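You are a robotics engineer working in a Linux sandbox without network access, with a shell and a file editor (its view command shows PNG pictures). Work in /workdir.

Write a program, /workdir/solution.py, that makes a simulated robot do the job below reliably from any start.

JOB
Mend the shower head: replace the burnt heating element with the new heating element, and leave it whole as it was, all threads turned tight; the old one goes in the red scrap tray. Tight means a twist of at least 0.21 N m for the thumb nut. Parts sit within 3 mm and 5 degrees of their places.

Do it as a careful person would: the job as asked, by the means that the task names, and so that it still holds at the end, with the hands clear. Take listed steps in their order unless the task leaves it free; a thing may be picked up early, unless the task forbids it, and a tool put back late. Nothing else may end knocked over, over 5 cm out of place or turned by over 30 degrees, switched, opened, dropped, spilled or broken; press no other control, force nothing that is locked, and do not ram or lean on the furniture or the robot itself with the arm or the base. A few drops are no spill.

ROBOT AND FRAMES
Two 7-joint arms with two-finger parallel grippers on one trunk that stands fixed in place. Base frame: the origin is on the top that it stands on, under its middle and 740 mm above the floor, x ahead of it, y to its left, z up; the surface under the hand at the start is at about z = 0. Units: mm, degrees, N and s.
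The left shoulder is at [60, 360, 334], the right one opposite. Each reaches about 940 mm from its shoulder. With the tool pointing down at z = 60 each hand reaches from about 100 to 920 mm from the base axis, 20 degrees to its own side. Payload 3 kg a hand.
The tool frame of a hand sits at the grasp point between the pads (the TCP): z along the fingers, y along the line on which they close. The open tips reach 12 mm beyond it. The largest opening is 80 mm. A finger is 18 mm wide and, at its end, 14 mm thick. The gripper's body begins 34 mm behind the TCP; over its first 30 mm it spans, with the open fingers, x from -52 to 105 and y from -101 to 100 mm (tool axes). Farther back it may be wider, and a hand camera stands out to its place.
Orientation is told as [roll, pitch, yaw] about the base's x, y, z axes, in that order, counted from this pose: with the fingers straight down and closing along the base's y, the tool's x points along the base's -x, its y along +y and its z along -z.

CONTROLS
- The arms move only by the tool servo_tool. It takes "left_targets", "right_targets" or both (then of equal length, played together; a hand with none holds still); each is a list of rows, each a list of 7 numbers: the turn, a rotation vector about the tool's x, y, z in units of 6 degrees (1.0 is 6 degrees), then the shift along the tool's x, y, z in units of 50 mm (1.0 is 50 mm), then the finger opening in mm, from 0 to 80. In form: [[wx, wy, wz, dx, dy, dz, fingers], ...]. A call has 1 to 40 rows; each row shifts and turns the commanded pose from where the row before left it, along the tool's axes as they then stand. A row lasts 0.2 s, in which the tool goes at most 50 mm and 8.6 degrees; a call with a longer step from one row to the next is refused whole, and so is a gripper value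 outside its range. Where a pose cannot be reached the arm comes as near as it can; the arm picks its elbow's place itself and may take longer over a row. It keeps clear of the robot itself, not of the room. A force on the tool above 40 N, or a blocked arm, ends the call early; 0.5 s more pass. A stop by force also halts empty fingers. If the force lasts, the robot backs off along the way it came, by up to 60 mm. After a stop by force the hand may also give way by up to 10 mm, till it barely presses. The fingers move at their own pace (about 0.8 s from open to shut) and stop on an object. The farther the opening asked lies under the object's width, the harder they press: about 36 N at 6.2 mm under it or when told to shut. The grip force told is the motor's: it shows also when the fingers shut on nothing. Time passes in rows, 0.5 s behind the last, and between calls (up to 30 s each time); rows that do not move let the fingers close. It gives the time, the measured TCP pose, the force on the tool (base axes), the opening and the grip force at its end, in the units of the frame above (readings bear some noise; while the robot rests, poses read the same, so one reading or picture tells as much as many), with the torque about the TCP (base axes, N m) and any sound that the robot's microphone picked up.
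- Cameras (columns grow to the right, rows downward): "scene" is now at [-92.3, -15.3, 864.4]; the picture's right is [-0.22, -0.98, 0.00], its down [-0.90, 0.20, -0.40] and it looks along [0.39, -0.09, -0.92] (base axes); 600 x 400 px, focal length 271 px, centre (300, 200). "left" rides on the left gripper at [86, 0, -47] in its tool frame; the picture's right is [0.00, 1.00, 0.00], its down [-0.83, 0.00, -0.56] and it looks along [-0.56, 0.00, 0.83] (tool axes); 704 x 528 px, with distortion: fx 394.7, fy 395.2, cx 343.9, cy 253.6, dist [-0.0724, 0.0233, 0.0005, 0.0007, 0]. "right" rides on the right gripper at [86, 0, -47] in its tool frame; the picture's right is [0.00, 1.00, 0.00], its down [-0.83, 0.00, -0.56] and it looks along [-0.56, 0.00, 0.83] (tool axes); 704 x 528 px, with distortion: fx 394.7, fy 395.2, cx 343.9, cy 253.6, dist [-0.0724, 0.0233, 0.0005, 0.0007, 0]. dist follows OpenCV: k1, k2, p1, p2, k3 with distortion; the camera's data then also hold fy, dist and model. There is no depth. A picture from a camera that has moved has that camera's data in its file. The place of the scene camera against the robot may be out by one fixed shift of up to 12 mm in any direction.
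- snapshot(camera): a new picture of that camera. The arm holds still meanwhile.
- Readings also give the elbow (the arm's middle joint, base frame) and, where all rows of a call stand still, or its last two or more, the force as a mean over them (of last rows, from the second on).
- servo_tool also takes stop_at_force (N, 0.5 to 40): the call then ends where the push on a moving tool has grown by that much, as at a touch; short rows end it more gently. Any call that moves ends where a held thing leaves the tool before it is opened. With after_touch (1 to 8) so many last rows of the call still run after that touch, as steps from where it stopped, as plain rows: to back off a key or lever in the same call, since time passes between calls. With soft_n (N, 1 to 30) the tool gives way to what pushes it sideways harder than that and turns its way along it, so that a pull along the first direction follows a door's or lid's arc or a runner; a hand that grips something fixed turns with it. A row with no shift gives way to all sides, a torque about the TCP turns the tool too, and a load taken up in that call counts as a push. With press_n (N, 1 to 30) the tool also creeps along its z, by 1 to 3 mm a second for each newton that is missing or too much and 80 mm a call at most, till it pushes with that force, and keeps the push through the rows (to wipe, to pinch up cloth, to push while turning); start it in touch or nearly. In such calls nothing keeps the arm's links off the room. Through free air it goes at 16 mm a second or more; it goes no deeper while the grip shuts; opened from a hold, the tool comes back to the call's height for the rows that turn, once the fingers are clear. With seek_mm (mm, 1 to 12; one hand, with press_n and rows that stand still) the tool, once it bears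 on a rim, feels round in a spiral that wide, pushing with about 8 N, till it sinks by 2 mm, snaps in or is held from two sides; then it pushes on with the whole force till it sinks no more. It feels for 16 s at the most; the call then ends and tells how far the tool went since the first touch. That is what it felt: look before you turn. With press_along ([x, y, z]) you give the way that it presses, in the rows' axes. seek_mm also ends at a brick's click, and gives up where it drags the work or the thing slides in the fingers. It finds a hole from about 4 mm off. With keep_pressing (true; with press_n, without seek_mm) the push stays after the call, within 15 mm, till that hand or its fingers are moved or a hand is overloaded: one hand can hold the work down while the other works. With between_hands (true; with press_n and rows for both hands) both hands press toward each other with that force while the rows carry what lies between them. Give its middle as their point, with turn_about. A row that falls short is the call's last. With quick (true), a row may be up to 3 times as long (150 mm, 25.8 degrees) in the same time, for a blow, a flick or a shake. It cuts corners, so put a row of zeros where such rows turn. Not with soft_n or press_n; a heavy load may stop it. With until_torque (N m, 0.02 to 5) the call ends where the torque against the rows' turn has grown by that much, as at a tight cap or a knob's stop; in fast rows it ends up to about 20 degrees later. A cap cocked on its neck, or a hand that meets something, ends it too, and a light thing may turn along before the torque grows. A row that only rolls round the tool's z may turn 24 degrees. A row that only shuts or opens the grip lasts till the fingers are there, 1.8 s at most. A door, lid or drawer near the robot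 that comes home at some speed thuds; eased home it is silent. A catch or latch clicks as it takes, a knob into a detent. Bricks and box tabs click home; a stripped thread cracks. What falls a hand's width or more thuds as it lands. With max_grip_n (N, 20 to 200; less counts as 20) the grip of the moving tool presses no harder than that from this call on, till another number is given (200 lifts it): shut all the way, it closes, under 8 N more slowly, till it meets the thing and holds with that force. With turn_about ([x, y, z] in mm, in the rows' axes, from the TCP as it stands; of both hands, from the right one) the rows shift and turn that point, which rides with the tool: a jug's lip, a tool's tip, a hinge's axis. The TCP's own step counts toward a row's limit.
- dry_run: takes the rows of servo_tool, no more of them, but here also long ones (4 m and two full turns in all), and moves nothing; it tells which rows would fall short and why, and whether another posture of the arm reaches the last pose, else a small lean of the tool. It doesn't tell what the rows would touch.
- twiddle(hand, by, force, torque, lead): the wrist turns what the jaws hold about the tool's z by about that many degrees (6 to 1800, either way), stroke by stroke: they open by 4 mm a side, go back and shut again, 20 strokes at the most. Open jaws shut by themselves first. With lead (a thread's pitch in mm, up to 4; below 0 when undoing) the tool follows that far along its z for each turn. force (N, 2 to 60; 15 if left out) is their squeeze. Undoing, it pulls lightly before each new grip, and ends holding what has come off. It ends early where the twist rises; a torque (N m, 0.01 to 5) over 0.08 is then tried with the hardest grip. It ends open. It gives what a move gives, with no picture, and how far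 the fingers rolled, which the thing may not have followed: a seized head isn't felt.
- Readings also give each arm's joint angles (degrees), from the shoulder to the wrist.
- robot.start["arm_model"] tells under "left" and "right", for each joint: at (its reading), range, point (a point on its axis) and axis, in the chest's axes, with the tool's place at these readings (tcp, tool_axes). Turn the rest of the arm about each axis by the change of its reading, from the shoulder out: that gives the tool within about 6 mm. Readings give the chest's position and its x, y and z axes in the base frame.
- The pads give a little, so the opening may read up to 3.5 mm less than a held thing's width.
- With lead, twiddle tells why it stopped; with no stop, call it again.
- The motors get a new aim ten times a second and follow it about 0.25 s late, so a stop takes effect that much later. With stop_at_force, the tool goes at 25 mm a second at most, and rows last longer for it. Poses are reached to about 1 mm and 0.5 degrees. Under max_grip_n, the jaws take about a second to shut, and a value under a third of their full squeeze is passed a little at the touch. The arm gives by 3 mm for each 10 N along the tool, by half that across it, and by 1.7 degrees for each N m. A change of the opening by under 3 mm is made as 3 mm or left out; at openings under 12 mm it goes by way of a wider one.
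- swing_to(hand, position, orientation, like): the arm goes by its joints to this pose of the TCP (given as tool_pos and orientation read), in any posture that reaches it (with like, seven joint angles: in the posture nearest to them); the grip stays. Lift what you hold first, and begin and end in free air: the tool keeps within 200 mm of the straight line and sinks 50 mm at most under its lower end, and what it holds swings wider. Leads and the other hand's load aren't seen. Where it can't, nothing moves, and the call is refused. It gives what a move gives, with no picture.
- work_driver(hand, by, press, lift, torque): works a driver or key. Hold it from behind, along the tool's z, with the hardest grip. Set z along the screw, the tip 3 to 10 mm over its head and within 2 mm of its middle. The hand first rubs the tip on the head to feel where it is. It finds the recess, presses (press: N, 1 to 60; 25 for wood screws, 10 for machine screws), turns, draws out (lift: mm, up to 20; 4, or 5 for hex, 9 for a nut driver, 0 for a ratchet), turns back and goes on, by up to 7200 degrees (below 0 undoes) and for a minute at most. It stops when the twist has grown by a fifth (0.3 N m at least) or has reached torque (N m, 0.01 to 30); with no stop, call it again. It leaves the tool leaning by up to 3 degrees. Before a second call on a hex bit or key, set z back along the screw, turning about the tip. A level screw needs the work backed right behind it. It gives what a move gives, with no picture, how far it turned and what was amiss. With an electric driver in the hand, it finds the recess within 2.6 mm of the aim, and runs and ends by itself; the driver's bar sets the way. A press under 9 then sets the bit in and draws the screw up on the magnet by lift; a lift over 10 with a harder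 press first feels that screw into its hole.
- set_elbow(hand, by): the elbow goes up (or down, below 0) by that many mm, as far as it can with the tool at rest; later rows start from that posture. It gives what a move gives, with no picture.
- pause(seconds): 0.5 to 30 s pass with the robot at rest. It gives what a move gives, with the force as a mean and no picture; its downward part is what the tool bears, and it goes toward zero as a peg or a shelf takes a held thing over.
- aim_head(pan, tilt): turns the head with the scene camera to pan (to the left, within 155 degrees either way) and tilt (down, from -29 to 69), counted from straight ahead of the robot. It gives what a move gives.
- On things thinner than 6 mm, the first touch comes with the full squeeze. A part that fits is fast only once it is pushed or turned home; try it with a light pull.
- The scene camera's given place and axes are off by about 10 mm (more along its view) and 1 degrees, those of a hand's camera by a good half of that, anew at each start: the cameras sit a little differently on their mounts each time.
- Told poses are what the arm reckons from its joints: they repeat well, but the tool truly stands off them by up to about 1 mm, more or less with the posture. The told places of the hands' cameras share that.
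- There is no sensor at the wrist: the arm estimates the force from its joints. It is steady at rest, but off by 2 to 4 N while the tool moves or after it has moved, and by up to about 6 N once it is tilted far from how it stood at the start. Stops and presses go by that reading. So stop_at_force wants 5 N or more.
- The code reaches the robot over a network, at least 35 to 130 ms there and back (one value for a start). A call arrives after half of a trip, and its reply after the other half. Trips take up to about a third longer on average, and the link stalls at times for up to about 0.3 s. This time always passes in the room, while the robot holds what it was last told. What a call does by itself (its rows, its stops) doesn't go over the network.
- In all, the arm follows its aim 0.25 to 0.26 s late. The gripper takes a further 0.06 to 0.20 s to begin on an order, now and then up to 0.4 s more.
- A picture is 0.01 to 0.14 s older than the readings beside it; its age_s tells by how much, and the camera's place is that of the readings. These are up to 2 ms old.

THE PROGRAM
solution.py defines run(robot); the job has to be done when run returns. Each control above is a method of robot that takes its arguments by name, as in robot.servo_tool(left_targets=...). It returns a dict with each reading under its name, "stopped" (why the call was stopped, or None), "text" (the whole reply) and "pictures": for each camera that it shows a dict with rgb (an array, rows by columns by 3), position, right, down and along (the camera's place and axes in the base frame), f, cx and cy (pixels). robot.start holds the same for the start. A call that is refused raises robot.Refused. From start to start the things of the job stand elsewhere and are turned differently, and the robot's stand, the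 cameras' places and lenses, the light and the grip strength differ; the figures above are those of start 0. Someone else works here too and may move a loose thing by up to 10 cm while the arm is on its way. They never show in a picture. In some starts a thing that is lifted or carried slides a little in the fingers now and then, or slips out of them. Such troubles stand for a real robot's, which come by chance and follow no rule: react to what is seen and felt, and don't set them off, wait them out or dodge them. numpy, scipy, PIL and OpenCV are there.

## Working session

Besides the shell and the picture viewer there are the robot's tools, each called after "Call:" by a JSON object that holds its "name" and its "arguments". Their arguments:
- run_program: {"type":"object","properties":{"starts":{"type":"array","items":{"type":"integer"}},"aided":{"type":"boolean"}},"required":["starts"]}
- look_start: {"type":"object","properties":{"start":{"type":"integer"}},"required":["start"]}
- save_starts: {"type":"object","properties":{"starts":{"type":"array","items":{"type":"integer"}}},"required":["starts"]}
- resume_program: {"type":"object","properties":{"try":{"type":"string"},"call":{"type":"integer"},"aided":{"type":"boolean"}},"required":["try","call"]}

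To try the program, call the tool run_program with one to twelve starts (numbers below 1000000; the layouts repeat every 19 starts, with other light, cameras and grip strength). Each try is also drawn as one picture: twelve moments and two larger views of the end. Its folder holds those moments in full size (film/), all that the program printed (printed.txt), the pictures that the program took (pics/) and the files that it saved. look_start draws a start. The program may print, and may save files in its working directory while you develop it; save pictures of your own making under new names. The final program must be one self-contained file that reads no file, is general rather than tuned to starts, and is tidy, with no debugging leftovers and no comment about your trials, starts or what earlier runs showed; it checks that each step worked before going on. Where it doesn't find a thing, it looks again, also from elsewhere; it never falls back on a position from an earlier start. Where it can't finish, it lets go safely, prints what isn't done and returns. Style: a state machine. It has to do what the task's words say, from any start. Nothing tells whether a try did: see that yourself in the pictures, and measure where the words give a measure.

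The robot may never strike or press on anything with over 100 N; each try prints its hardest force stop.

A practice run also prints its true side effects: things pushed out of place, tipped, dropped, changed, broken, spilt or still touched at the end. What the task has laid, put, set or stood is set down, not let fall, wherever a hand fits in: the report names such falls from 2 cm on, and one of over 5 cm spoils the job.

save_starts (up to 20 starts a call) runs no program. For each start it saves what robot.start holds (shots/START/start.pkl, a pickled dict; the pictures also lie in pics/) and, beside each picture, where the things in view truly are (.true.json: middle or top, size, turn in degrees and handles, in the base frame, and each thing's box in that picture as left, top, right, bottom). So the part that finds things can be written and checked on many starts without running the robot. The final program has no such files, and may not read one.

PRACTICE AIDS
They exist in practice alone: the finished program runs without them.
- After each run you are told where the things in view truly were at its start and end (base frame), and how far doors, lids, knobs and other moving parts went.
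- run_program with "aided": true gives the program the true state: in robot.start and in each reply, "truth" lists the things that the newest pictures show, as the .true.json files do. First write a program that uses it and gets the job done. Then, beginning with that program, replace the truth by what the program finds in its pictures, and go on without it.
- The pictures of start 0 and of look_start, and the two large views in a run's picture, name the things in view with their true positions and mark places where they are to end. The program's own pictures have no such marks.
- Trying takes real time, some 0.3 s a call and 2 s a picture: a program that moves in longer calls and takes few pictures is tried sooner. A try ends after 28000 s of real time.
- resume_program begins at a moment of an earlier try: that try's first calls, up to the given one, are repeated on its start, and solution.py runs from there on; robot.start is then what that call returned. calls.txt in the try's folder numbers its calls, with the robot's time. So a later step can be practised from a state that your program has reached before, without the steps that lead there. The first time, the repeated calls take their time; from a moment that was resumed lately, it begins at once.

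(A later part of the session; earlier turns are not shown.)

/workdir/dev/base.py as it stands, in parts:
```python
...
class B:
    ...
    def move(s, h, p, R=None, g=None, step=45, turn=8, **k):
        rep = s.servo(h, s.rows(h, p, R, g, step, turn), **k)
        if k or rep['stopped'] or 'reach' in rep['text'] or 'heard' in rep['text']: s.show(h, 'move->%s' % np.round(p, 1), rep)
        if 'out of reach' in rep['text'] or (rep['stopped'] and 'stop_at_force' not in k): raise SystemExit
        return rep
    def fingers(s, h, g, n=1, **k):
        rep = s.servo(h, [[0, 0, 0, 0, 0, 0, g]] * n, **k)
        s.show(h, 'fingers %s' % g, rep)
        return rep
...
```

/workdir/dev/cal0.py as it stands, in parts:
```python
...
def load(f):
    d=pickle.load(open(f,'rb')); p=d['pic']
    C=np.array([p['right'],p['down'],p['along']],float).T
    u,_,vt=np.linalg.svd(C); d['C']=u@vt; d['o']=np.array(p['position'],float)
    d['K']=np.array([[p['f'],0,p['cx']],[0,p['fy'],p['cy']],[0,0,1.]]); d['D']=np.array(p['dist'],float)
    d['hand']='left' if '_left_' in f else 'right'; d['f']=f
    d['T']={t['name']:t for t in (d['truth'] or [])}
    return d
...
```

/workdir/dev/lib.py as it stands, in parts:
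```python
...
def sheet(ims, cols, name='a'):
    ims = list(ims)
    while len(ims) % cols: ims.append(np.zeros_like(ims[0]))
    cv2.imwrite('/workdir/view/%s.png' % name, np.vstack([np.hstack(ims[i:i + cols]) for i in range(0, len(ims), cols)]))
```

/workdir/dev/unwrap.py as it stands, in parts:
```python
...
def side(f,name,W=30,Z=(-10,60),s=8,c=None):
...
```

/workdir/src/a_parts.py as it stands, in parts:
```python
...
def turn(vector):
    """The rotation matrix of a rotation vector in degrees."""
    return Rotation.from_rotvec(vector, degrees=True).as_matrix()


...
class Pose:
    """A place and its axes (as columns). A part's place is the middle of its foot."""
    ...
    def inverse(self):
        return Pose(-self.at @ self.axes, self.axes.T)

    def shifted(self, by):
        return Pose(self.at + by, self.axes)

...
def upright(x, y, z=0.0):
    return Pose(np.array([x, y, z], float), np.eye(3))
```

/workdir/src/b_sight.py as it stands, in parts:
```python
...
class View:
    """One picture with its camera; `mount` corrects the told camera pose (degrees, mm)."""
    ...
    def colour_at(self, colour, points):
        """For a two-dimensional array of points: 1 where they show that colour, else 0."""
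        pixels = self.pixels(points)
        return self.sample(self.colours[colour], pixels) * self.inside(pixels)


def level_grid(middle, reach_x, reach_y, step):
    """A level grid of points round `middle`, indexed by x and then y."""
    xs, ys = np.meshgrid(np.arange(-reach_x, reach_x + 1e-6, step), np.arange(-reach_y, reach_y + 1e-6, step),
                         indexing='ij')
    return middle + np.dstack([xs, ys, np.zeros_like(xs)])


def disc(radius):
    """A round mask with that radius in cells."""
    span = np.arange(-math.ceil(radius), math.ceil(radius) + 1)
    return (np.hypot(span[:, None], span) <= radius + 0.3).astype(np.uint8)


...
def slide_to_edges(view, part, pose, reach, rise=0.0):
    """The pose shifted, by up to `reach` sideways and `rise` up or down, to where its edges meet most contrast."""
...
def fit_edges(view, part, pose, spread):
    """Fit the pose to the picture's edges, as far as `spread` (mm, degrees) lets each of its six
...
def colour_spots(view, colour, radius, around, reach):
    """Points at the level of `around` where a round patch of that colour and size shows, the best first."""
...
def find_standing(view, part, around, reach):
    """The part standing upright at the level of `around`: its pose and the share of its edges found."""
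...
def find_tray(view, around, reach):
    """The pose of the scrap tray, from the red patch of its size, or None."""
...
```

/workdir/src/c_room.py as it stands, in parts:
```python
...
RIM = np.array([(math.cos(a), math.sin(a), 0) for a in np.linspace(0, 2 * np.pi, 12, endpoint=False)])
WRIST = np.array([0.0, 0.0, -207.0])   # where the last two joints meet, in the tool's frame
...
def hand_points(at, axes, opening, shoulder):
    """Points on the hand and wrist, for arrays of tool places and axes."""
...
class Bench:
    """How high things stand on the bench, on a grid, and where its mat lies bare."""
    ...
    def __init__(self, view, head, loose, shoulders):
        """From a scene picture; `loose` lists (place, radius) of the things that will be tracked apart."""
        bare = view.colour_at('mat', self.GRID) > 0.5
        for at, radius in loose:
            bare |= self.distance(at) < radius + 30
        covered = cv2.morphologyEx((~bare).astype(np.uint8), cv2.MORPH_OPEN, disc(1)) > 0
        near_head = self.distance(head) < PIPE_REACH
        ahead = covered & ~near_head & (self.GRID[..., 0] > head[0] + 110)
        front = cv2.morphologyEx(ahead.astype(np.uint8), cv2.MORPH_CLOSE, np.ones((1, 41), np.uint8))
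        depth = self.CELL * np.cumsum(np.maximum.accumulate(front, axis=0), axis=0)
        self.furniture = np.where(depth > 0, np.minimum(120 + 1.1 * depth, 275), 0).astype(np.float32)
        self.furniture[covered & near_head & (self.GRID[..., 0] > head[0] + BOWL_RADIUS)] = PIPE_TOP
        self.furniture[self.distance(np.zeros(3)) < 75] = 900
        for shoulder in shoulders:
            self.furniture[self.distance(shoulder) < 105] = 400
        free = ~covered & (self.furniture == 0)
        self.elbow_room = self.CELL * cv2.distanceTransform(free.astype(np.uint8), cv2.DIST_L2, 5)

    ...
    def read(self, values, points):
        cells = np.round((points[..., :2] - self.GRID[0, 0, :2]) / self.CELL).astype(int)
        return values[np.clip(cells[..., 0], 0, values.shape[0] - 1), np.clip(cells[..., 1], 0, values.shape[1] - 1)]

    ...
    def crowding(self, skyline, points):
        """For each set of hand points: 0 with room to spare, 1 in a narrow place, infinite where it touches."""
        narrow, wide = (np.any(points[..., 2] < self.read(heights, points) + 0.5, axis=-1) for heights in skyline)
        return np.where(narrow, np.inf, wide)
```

View /workdir/view/a.png

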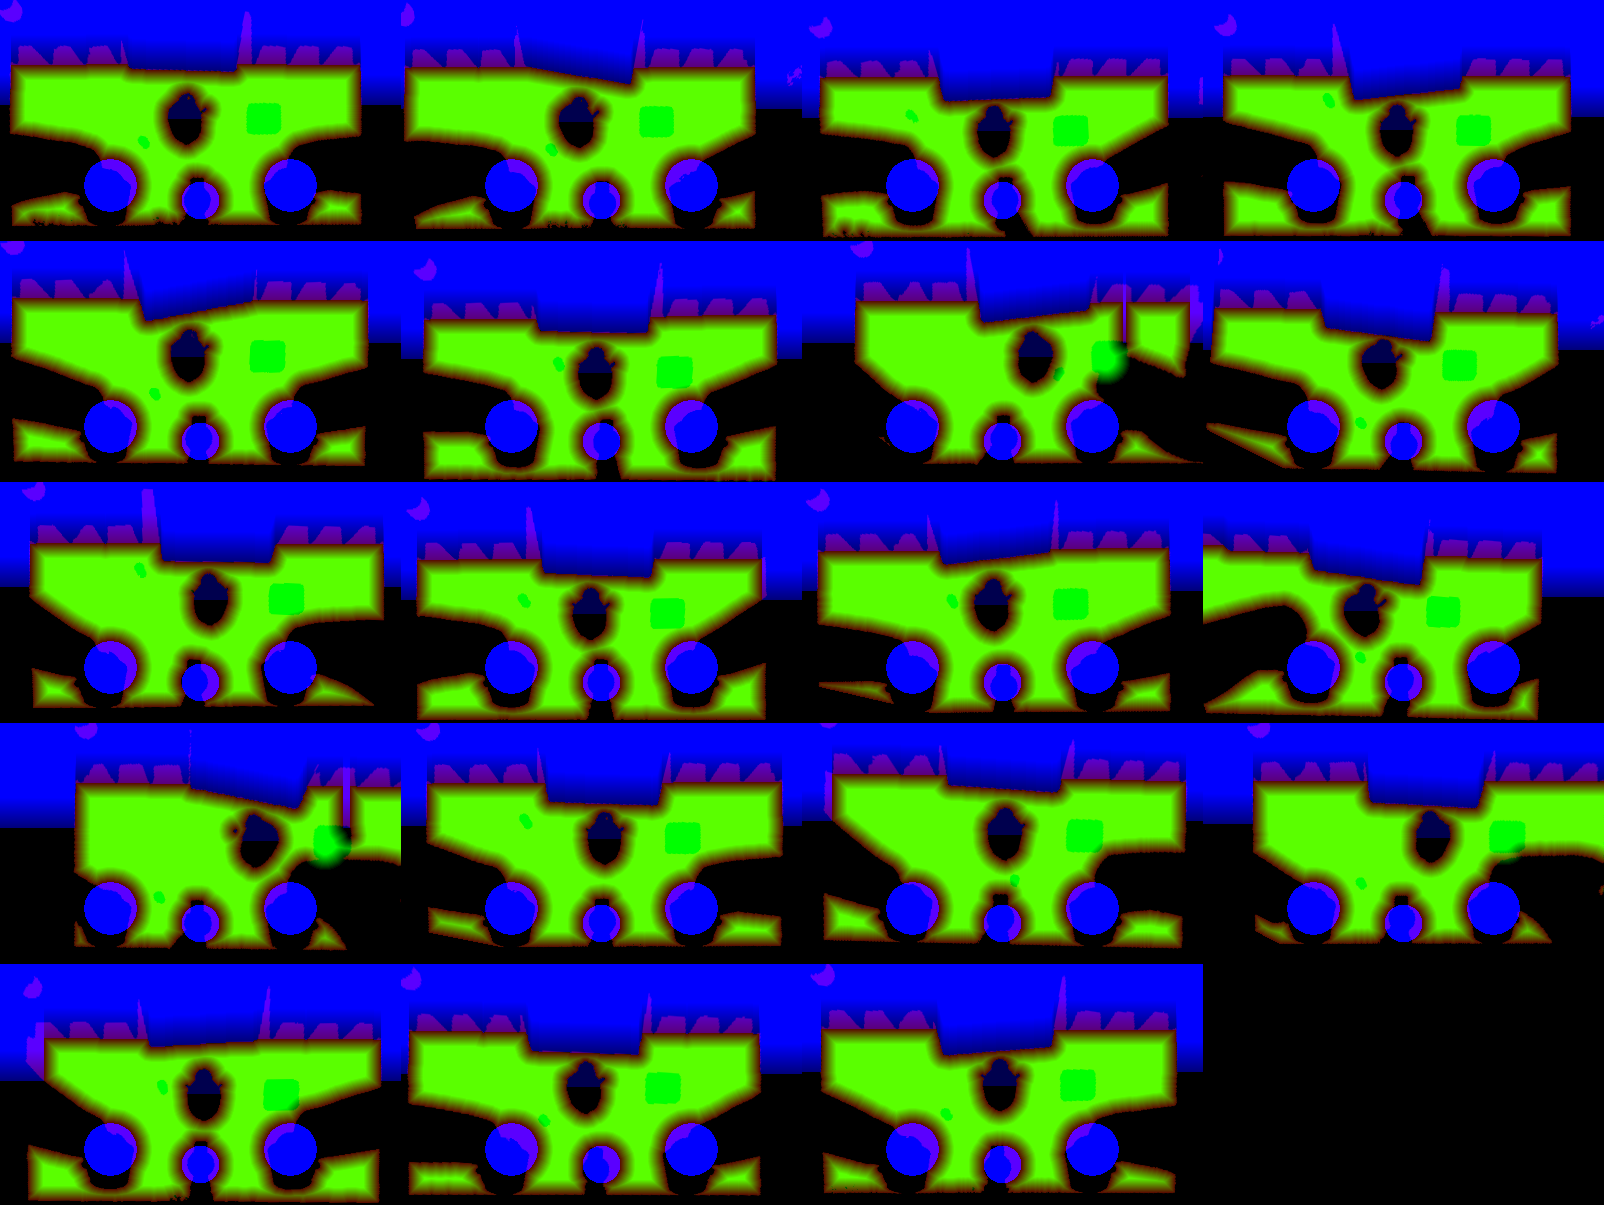

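```bash
cd /workdir; python3 - <<'EOF'
s=open('src/c_room.py').read()
a=s.index("        bare = view.colour_at"); b=s.index("        self.furniture[self.distance(np.zeros(3))")
s=s[:a]+'''        bare = view.colour_at('mat', self.GRID) > 0.5
        for at, radius in loose:
            bare |= self.distance(at) < radius + 25
        bare = cv2.morphologyEx(bare.astype(np.uint8), cv2.MORPH_CLOSE, disc(1))
        _, patch, sizes, _ = cv2.connectedComponentsWithStats(cv2.morphologyEx(bare, cv2.MORPH_OPEN, disc(2)))
        bare = (patch > 0) & (sizes[patch, 4] > 1500)
        # The furniture begins where the mat ends; gaps between its legs do not count.
        ahead = self.GRID[..., 0]
        front = np.maximum(np.max(ahead * bare, axis=0), head[0] + 110).astype(np.float32)
        depth = ahead - cv2.morphologyEx(front[None], cv2.MORPH_OPEN, np.ones((1, 41), np.uint8)) + 8
        self.furniture = np.where(depth > 0, np.minimum(120 + 1.1 * depth, 275), 0).astype(np.float32)
        pipe = ~bare & (self.distance(head) < PIPE_REACH) & (ahead > head[0] + BOWL_RADIUS)
        self.furniture = np.maximum(self.furniture, np.float32(PIPE_TOP) * pipe)
'''+s[b:]
s=s.replace("free = ~covered & (self.furniture == 0)","free = bare & (self.furniture == 0)")
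open('src/c_room.py','w').write(s)
EOF
cat > src/d_arm.py <<'EOF'

# --------------------------------------------------------------------------- the arms

FINGERS_DOWN = np.diag([-1.0, 1.0, -1.0])
TRAVEL = 225.0   # an empty hand crosses the bench at this height
STROKE = 270.0   # degrees that the wrist rolls in one stroke on the nut


class Dropped(Exception):
    """The part has left the fingers."""


class Blocked(Exception):
    """A move met something or fell short."""


def tool_axes(angles):
    """The tool's axes for [roll, pitch, yaw], or for an array of them."""
    return Rotation.from_euler('xyz', angles, degrees=True).as_matrix() @ FINGERS_DOWN


def wrapped(angle):
    return (angle + 180) % 360 - 180


def at_height(pose, height):
    return Pose(np.append(pose.at[:2], height), pose.axes)


class Arm:
    """One arm with its gripper and its camera."""

    def __init__(self, robot, side):
        self.robot, self.side = robot, side
        model = robot.start['arm_model'][side]
        self.shoulder = np.array(robot.start['chest position']) + model['point'][1]
        self.reply = robot.start
        self.aim = self.pose          # the commanded pose, from which rows count
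        self.opening = 80.0
        self.holding = None           # the part in the fingers
        self.mount = np.zeros(6)      # its camera's mounting error
        self.head = None              # the head's axis as this arm sees it
        self.resting = False

    def reads(self, name):
        return np.array(self.reply[f'{self.side}_{name}'], float)

    @property
    def pose(self):
        return Pose(self.reads('tool_pos'), tool_axes(self.reads('orientation')))

    @property
    def gap(self):
        return float(self.reads('finger_gap'))

    def look(self):
        return View(self.robot.snapshot(camera=self.side)['pictures'][self.side], self.mount)

    def bearing(self, at):
        """The yaw of the line from the shoulder to a point."""
        return np.degrees(np.arctan2(at[..., 1] - self.shoulder[1], at[..., 0] - self.shoulder[0]))

    def stance(self, at, tilt=0.0, swivel=0.0):
        """The tool at a point, tilted with the fingers back toward the shoulder, and swivelled from there."""
        return Pose(np.array(at, float), tool_axes([0, tilt, self.bearing(at) + swivel]))

    def polar(self, pose):
        """A pose as distance and bearing from the shoulder, height, roll, tilt and swivel."""
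        roll, tilt, yaw = Rotation.from_matrix(pose.axes @ FINGERS_DOWN).as_euler('xyz', degrees=True)
        bearing = self.bearing(pose.at)
        return np.array([math.dist(pose.at[:2], self.shoulder[:2]), bearing, pose.at[2], roll, tilt,
                         wrapped(yaw - bearing)])

    def between(self, start, end, shares):
        """Poses on the way between two; the way bends round the shoulder, which keeps it in reach."""
        first = self.polar(start)
        way = first + np.outer(shares, self.polar(end) - first)
        distance, bearing, height, roll, tilt, swivel = way.T
        places = np.column_stack([self.shoulder[0] + distance * np.cos(np.radians(bearing)),
                                  self.shoulder[1] + distance * np.sin(np.radians(bearing)), height])
        return [Pose(*pose) for pose in zip(places, tool_axes(np.column_stack([roll, tilt, bearing + swivel])))]

    def rows(self, poses, start=None):
        steps = [before.inverse() @ after for before, after in zip([start or self.aim, *poses], poses)]
        return [[*map(float, Rotation.from_matrix(step.axes).as_rotvec(degrees=True) / 6), *map(float, step.at / 50),
                 self.opening] for step in steps]

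    def route(self, stops, pace):
        """Poses through the stops, at most `pace` mm and 8 degrees apart, easing in and out of each."""
        poses = []
        for start, end in zip([self.aim, *stops], stops):
            fine = np.array(self.rows(self.between(start, end, np.linspace(0.1, 1, 10)), start))
            count = 10 * max(np.linalg.norm(fine[:, :3], axis=1).max() * 6 / 8,
                             np.linalg.norm(fine[:, 3:6], axis=1).max() * 50 / pace)
            weights = np.array([0.3, 0.7, *[1.0] * max(0, math.ceil(count - 2)), 0.7, 0.3] if count > 0.3 else [1.0])
            poses += self.between(start, end, np.cumsum(weights) / weights.sum())
        return poses

    def can_reach(self, stops):
        poses = [pose for start, end in zip([self.aim, *stops], stops)
                 for pose in self.between(start, end, [1 / 4, 2 / 4, 3 / 4, 1])]
        try:
            return 'every row is in reach' in self.robot.dry_run(**{f'{self.side}_targets': self.rows(poses)})['text']
        except self.robot.Refused:
            return False

    def send(self, rows, **options):
        """Play rows; True if they all ran. A stop that was not asked for is raised."""
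        self.resting = False
        for first in range(0, len(rows), 40):
            batch = rows[first:first + 40]
            self.reply = self.robot.servo_tool(**{f'{self.side}_targets': batch}, **options)
            for row in np.array(batch, float):
                self.aim = self.aim @ Pose(50 * row[3:6], turn(6 * row[:3]))
            short = 'out of reach' in self.reply['text']
            if self.reply['stopped'] or short or 'press_n' in options:
                self.aim = self.pose
            if self.holding and self.gap < self.holding.width - 7:
                self.holding = None
                raise Dropped()
            if short or (self.reply['stopped'] and not options):
                raise Blocked(self.reply['stopped'] or 'a pose is out of reach')
            if self.reply['stopped']:
                return False
        return True

    def go(self, *stops, pace=45.0):
        """Move through free air."""
        self.send(self.rows(self.route(stops, pace)))
        drift = self.aim.inverse() @ self.pose   # rows are counted from the aim, so keep it true
        self.aim = self.aim @ Pose(0.3 * drift.at, turn(0.3 * Rotation.from_matrix(drift.axes).as_rotvec(degrees=True)))

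    def feel(self, goal, force=7.0):
        """Move slowly, and more so over the last 8 mm; True if nothing was touched on the way."""
        length = max(np.linalg.norm(goal.at - self.aim.at), 1e-3)
        left = [0.0]
        while left[-1] < length:
            left.append(left[-1] + (2 if left[-1] < 8 else 5))
        shares = 1 - np.array(left[-2::-1]) / length
        return self.send(self.rows(self.between(self.aim, goal, shares)), stop_at_force=force)

    def seek(self, width):
        """Press down and feel round for the hole."""
        self.send([[0, 0, 0, 0, 0, 0, self.opening]] * 3, press_n=8, seek_mm=width,
                  press_along=[float(x) for x in -UP @ self.aim.axes])

    def roll(self, angle, sink=0.0, step=24.0, **options):
        """Roll about the tool's z while sinking along it; True if nothing ended the roll early."""
        count = math.ceil(abs(angle) / step)
        return self.send([[0, 0, angle / count / 6, 0, 0, sink / count / 50, self.opening]] * count, **options)

    def grip(self, part, force=200):
        """Shut the fingers; True if they hold something as wide as the part."""
        self.opening = 0.0
        self.send(self.rows([self.aim]), max_grip_n=force)
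        self.holding = part if -4 < self.gap - part.width < 2.5 else None
        return self.holding is not None

    def open(self, opening):
        self.holding, self.opening = None, float(opening)
        self.send(self.rows([self.aim]))

    def rest(self):
        """Up and out to its own side, clear of the bench and of the other arm."""
        if not self.resting:
            self.opening = 80.0
            aside = self.stance(self.shoulder * [1, 1, 0] + [370, math.copysign(110, self.shoulder[1]), 400])
            self.go(at_height(self.aim, max(self.aim.at[2], 340)), aside)
            self.resting = True

EOF
cat > src/e_plan.py <<'EOF'

# --------------------------------------------------------------------------- what is where, and how to move it

class Goal(Enum):
    BENCH = auto()
    TRAY = auto()
    ROD = auto()


@dataclass
class Move:
    """One part's way from where it is to a goal. `grasp` and `release` are the tool's poses."""
    part: Part
    goal: Goal
    arm: Arm
    grasp: Pose
    release: Pose
    cost: float


def opening_for(part):
    return part.width + 17


class World:
    """The things of the job, as last seen."""

    def __init__(self, bench, head, tray, element):
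        self.bench, self.head, self.tray = bench, head, tray
        self.stack = [BURNT, CORE, FILTER, SPRAY, NUT, CAP]      # on the rod, from the bottom up
        self.mended = [ELEMENT, CORE, FILTER, SPRAY, NUT, CAP]
        self.loose = {ELEMENT: element}                          # the poses of the parts off the rod

    def in_tray(self, pose):
        return np.all(np.abs(self.tray.inverse()(pose.at)[:2]) < np.array(TRAY_SIZE) / 2 - 10) and pose.at[2] < TRAY_RIM

    def next_task(self):
        """The part to move next and its goal, or None when the job is done."""
        if self.stack != self.mended[:len(self.stack)]:
            return self.stack[-1], Goal.TRAY if self.stack[-1] is BURNT else Goal.BENCH
        if not self.in_tray(self.loose[BURNT]):
            return BURNT, Goal.TRAY
        if len(self.stack) < len(self.mended):
            return self.mended[len(self.stack)], Goal.ROD
        return None

    def posts(self, but):
        """The loose parts as (place, radius, top)."""
        return [(pose.at, part.radius, pose.at[2] + part.height) for part, pose in self.loose.items() if part is not but]

    def skyline(self, part, goal):
        """What the hand must keep clear of while it has this part at that place."""
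        posts = self.posts(but=part)
        if goal is not Goal.ROD:
            posts += [(self.head, BOWL_RADIUS, BOWL_RIM), (self.head, 5, ROD_TOP)]
            posts += [(self.head, p.radius, p.seat + p.height) for p in self.stack if p is not part]
        return self.bench.skyline(posts, None if goal is Goal.TRAY else self.tray)

    def stances(self, arm, part, feet, place, tilt):
        """(cost, tool pose) for holding the part upright at any of these feet, the cheapest first."""
        swivels = np.arange(-120.0, 121, 15)
        at = np.repeat(feet + part.hold * UP, len(swivels), axis=0)
        swivels = np.tile(swivels, len(feet))
        axes = tool_axes(np.column_stack([0 * swivels, tilt + 0 * swivels, arm.bearing(at) + swivels]))
        stretch = np.linalg.norm((at + axes @ WRIST - arm.shoulder)[:, :2], axis=1)
        near = np.linalg.norm((at - arm.shoulder)[:, :2], axis=1) < 200
        cost = 0.6 * np.abs(swivels) + 3 * np.maximum(np.abs(stretch - 540) - 150, 0)
        keep = (stretch > 345) & (stretch < 760) & ~near
        at, axes, cost = at[keep], axes[keep], cost[keep]
        points = hand_points(at, axes, opening_for(part), arm.shoulder)
        cost = cost + 150 * self.bench.crowding(self.skyline(part, place), points)
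        return [(cost[i], Pose(at[i], axes[i])) for i in np.argsort(cost) if cost[i] < np.inf]

    def parking_places(self, arms, part):
        """Bare places on the mat where the part is in the way of nothing that is still to be done."""
        feet = level_grid(self.head, 360, 360, 20).reshape(-1, 3)
        keep = self.bench.read(self.bench.elbow_room, feet) > part.radius + 30
        keep &= feet[:, 0] > 60
        for at, radius in [(self.head, 130), (self.tray.at, 75), *(post[:2] for post in self.posts(but=part))]:
            keep &= np.linalg.norm((feet - at)[:, :2], axis=1) > radius + part.radius + (10 if at is self.head else 45)
        feet = feet[keep]
        waiting = [(BURNT, self.tray.at + TRAY_FLOOR * UP, Goal.TRAY)] if BURNT in self.stack[:-1] else []
        waiting += [(ELEMENT, self.loose[ELEMENT].at, Goal.BENCH)] if ELEMENT in self.loose and part is not ELEMENT else []
        for other, foot, place in waiting:
            ways = [(cost, arm, tool) for arm in arms for cost, tool in self.stances(arm, other, foot[None], place, SLANT)]
            if ways:
                _, arm, tool = min(ways, key=lambda way: way[0])
                points = hand_points(tool.at[None], tool.axes[None], opening_for(other), arm.shoulder)[0]
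                low = points[points[:, 2] < part.height + 15, :2]
                feet = feet[np.all(np.linalg.norm(feet[:, None, :2] - low, axis=2) > part.radius + 35, axis=1)]
        return feet

    def moves(self, arms, part, goal):
        """Ways to bring the part to its goal, the cheapest first."""
        on_rod = part in self.stack
        foot = self.head + part.seat * UP if on_rod else self.loose[part].at
        if goal is Goal.BENCH:
            feet = self.parking_places(arms, part)
        else:
            feet = (self.head + part.seat * UP if goal is Goal.ROD else self.tray.at + TRAY_FLOOR * UP)[None]
        moves = []
        for arm in arms:
            grasps = self.stances(arm, part, foot[None], Goal.ROD if on_rod else Goal.BENCH, part.tilt)
            releases = sorted(((cost + math.dist(tool.at[:2], foot[:2]), tool)
                               for cost, tool in self.stances(arm, part, feet, goal, part.tilt)), key=lambda way: way[0])
            moves += [Move(part, goal, arm, grasp, release, first + second + 80 * arm.resting)
                      for first, grasp in distinct(grasps) for second, release in distinct(releases)]
        return sorted(moves, key=lambda move: move.cost)


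def distinct(stances):
    """The first three stances that differ plainly from each other."""
    chosen = []
    for cost, tool in stances:
        if all(np.linalg.norm(tool(150 * RIM[0]) - other(150 * RIM[0])) > 55 for _, other in chosen):
            chosen.append((cost, tool))
        if len(chosen) == 3:
            break
    return chosen

EOF
cat > dev/t5.py <<'EOF'
exec(open('dev/lib.py').read())
import json,time,types,sys
ims=[]
for k in range(19):
    st=pickle.load(open('shots/%d/start.pkl'%k,'rb')); v=View(st['pictures']['scene']); t0=time.time()
    tr={t['name']:t for t in json.load(open('shots/%d/pics/000_scene.true.json'%k))['things']}
    rb=types.SimpleNamespace(start=st); arms=[Arm(rb,'left'),Arm(rb,'right')]
    for a in arms: a.resting=True
    mid=np.array([280.,0,0]); H=np.array(tr['spray head']['centre'])*[1,1,0]
    spot=colour_spots(v,'blue',10,H+180*UP,50)[0]
    p=fit_edges(v,SPRAY,slide_to_edges(v,SPRAY,upright(*spot[:2],88),12),(3,3,0,0,0,0))[0]
    v.camera=v.camera.shifted((H-p.at)*[1,1,0])
    el,sh=find_standing(v,ELEMENT,mid,450); tray=find_tray(v,mid,450)
    b=Bench(v,H,[(el.at,18),(tray.at,70)],[a.shoulder for a in arms])
    w=World(b,H,tray,el); out=[]
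    im=np.dstack([np.clip(b.furniture,0,255),np.clip(b.elbow_room*4,0,90),v.colour_at('mat',b.GRID)*40]).astype(np.uint8)[::-1,::-1].copy()
    px=lambda p:(int((800-p[1])/4),int((800-p[0])/4))
    cv2.circle(im,px(el.at),4,(0,255,255),-1); cv2.circle(im,px(tray.at),13,(0,0,255),-1)
    while (task:=w.next_task()):
        part,goal=task; ms=w.moves(arms,part,goal)
        if not ms: out.append('NONE '+part.name); break
        m=ms[0]
        for a in arms: a.resting=a is not m.arm
        out.append('%s%s %d'%(m.arm.side[0].upper(),part.name.split()[-1][:2],m.cost))
        if part in w.stack: w.stack.remove(part)
        if goal is Goal.ROD: w.stack.append(part); del w.loose[part]
        else: w.loose[part]=upright(*(m.release.at-part.hold*UP)); cv2.circle(im,px(m.release.at),int(part.radius/4),(255,255,255),-1)
        t=m.grasp if part is ELEMENT else m.release
        if goal is not Goal.ROD or part is ELEMENT: cv2.line(im,px(t.at),px(t(WRIST if part.tilt else 60*RIM[0])),(255,0,255) if m.arm.side=='left' else (255,255,0))
    print(k,*out,round(time.time()-t0,1),sep=' | ')
    ims.append(im)
sheet(ims,4)
EOF
python3 dev/t5.py
```

```text
0 | Rca 277 | Rnu 208 | Lhe 434 | Lsc 202 | Lri 403 | Lel 353 | Rel 337 | Lri 483 | Lsc 202 | Lhe 354 | Rnu 288 | Rca 224 | 2.1
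1 | Rca 259 | Rnu 223 | Rhe 259 | Rsc 266 | Rri 350 | Rel 330 | NONE new heating element | 1.7
2 | Rca 298 | Rnu 242 | NONE spray head | 0.8
3 | Rca 298 | Rnu 242 | NONE spray head | 0.8
4 | Rca 277 | Rnu 200 | Rhe 314 | Lsc 282 | Lri 317 | Lel 369 | NONE new heating element | 1.7
5 | Rca 363 | Rnu 311 | NONE spray head | 0.9
6 | Lca 250 | Lnu 240 | Lhe 286 | Lsc 269 | Lri 385 | Rel 375 | NONE new heating element | 1.7
7 | Rca 280 | Rnu 220 | NONE spray head | 0.8
8 | Lca 287 | Lnu 225 | Rhe 348 | Rsc 346 | Lri 471 | Rel 440 | Rel 377 | Lri 471 | Lsc 346 | Rhe 348 | Lnu 305 | Lca 207 | 1.8
9 | Rca 334 | Rnu 311 | NONE spray head | 0.9
10 | Rca 252 | Rnu 197 | Lhe 325 | Lsc 342 | Lri 341 | Lel 357 | Rel 417 | Lri 421 | Lsc 323 | Lhe 245 | Rnu 277 | Rca 172 | 2.1
11 | Rca 257 | Rnu 349 | Rhe 308 | Lsc 552 | Lri 385 | Lel 326 | NONE new heating element | 1.4
12 | Lca 232 | Lnu 161 | Lhe 221 | Lsc 301 | Rri 364 | Rel 289 | Rel 622 | Rri 284 | Rsc 247 | Lhe 301 | Lnu 161 | Lca 152 | 2.3
13 | Lca 258 | Rnu 258 | Rhe 203 | Rsc 414 | Lri 429 | Rel 412 | Lel 550 | Lri 349 | Rsc 494 | Rhe 203 | Rnu 178 | Lca 258 | 2.0
14 | Rca 258 | Rnu 200 | Rhe 209 | Rsc 356 | Lri 277 | Lel 391 | NONE new heating element | 1.8
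15 | Lca 253 | Lnu 223 | Lhe 357 | Lsc 395 | Lri 406 | Rel 387 | Rel 354 | Rri 407 | Lsc 475 | Lhe 357 | Lnu 223 | Lca 173 | 1.9
16 | Lca 269 | Lnu 243 | Rhe 638 | Rsc 361 | Rri 379 | Rel 406 | Rel 217 | Rri 379 | Rsc 361 | Rhe 558 | Lnu 323 | Lca 189 | 2.0
17 | Lca 280 | Rnu 280 | Rhe 465 | Rsc 400 | Lri 420 | Rel 415 | Rel 378 | Lri 420 | Rsc 480 | Rhe 465 | Rnu 200 | Lca 280 | 1.9
18 | Lca 258 | Rnu 301 | Rhe 485 | Rsc 377 | Lri 429 | Lel 383 | Lel 302 | Lri 349 | Rsc 457 | Rhe 485 | Rnu 203 | Lca 258 | 1.9
```

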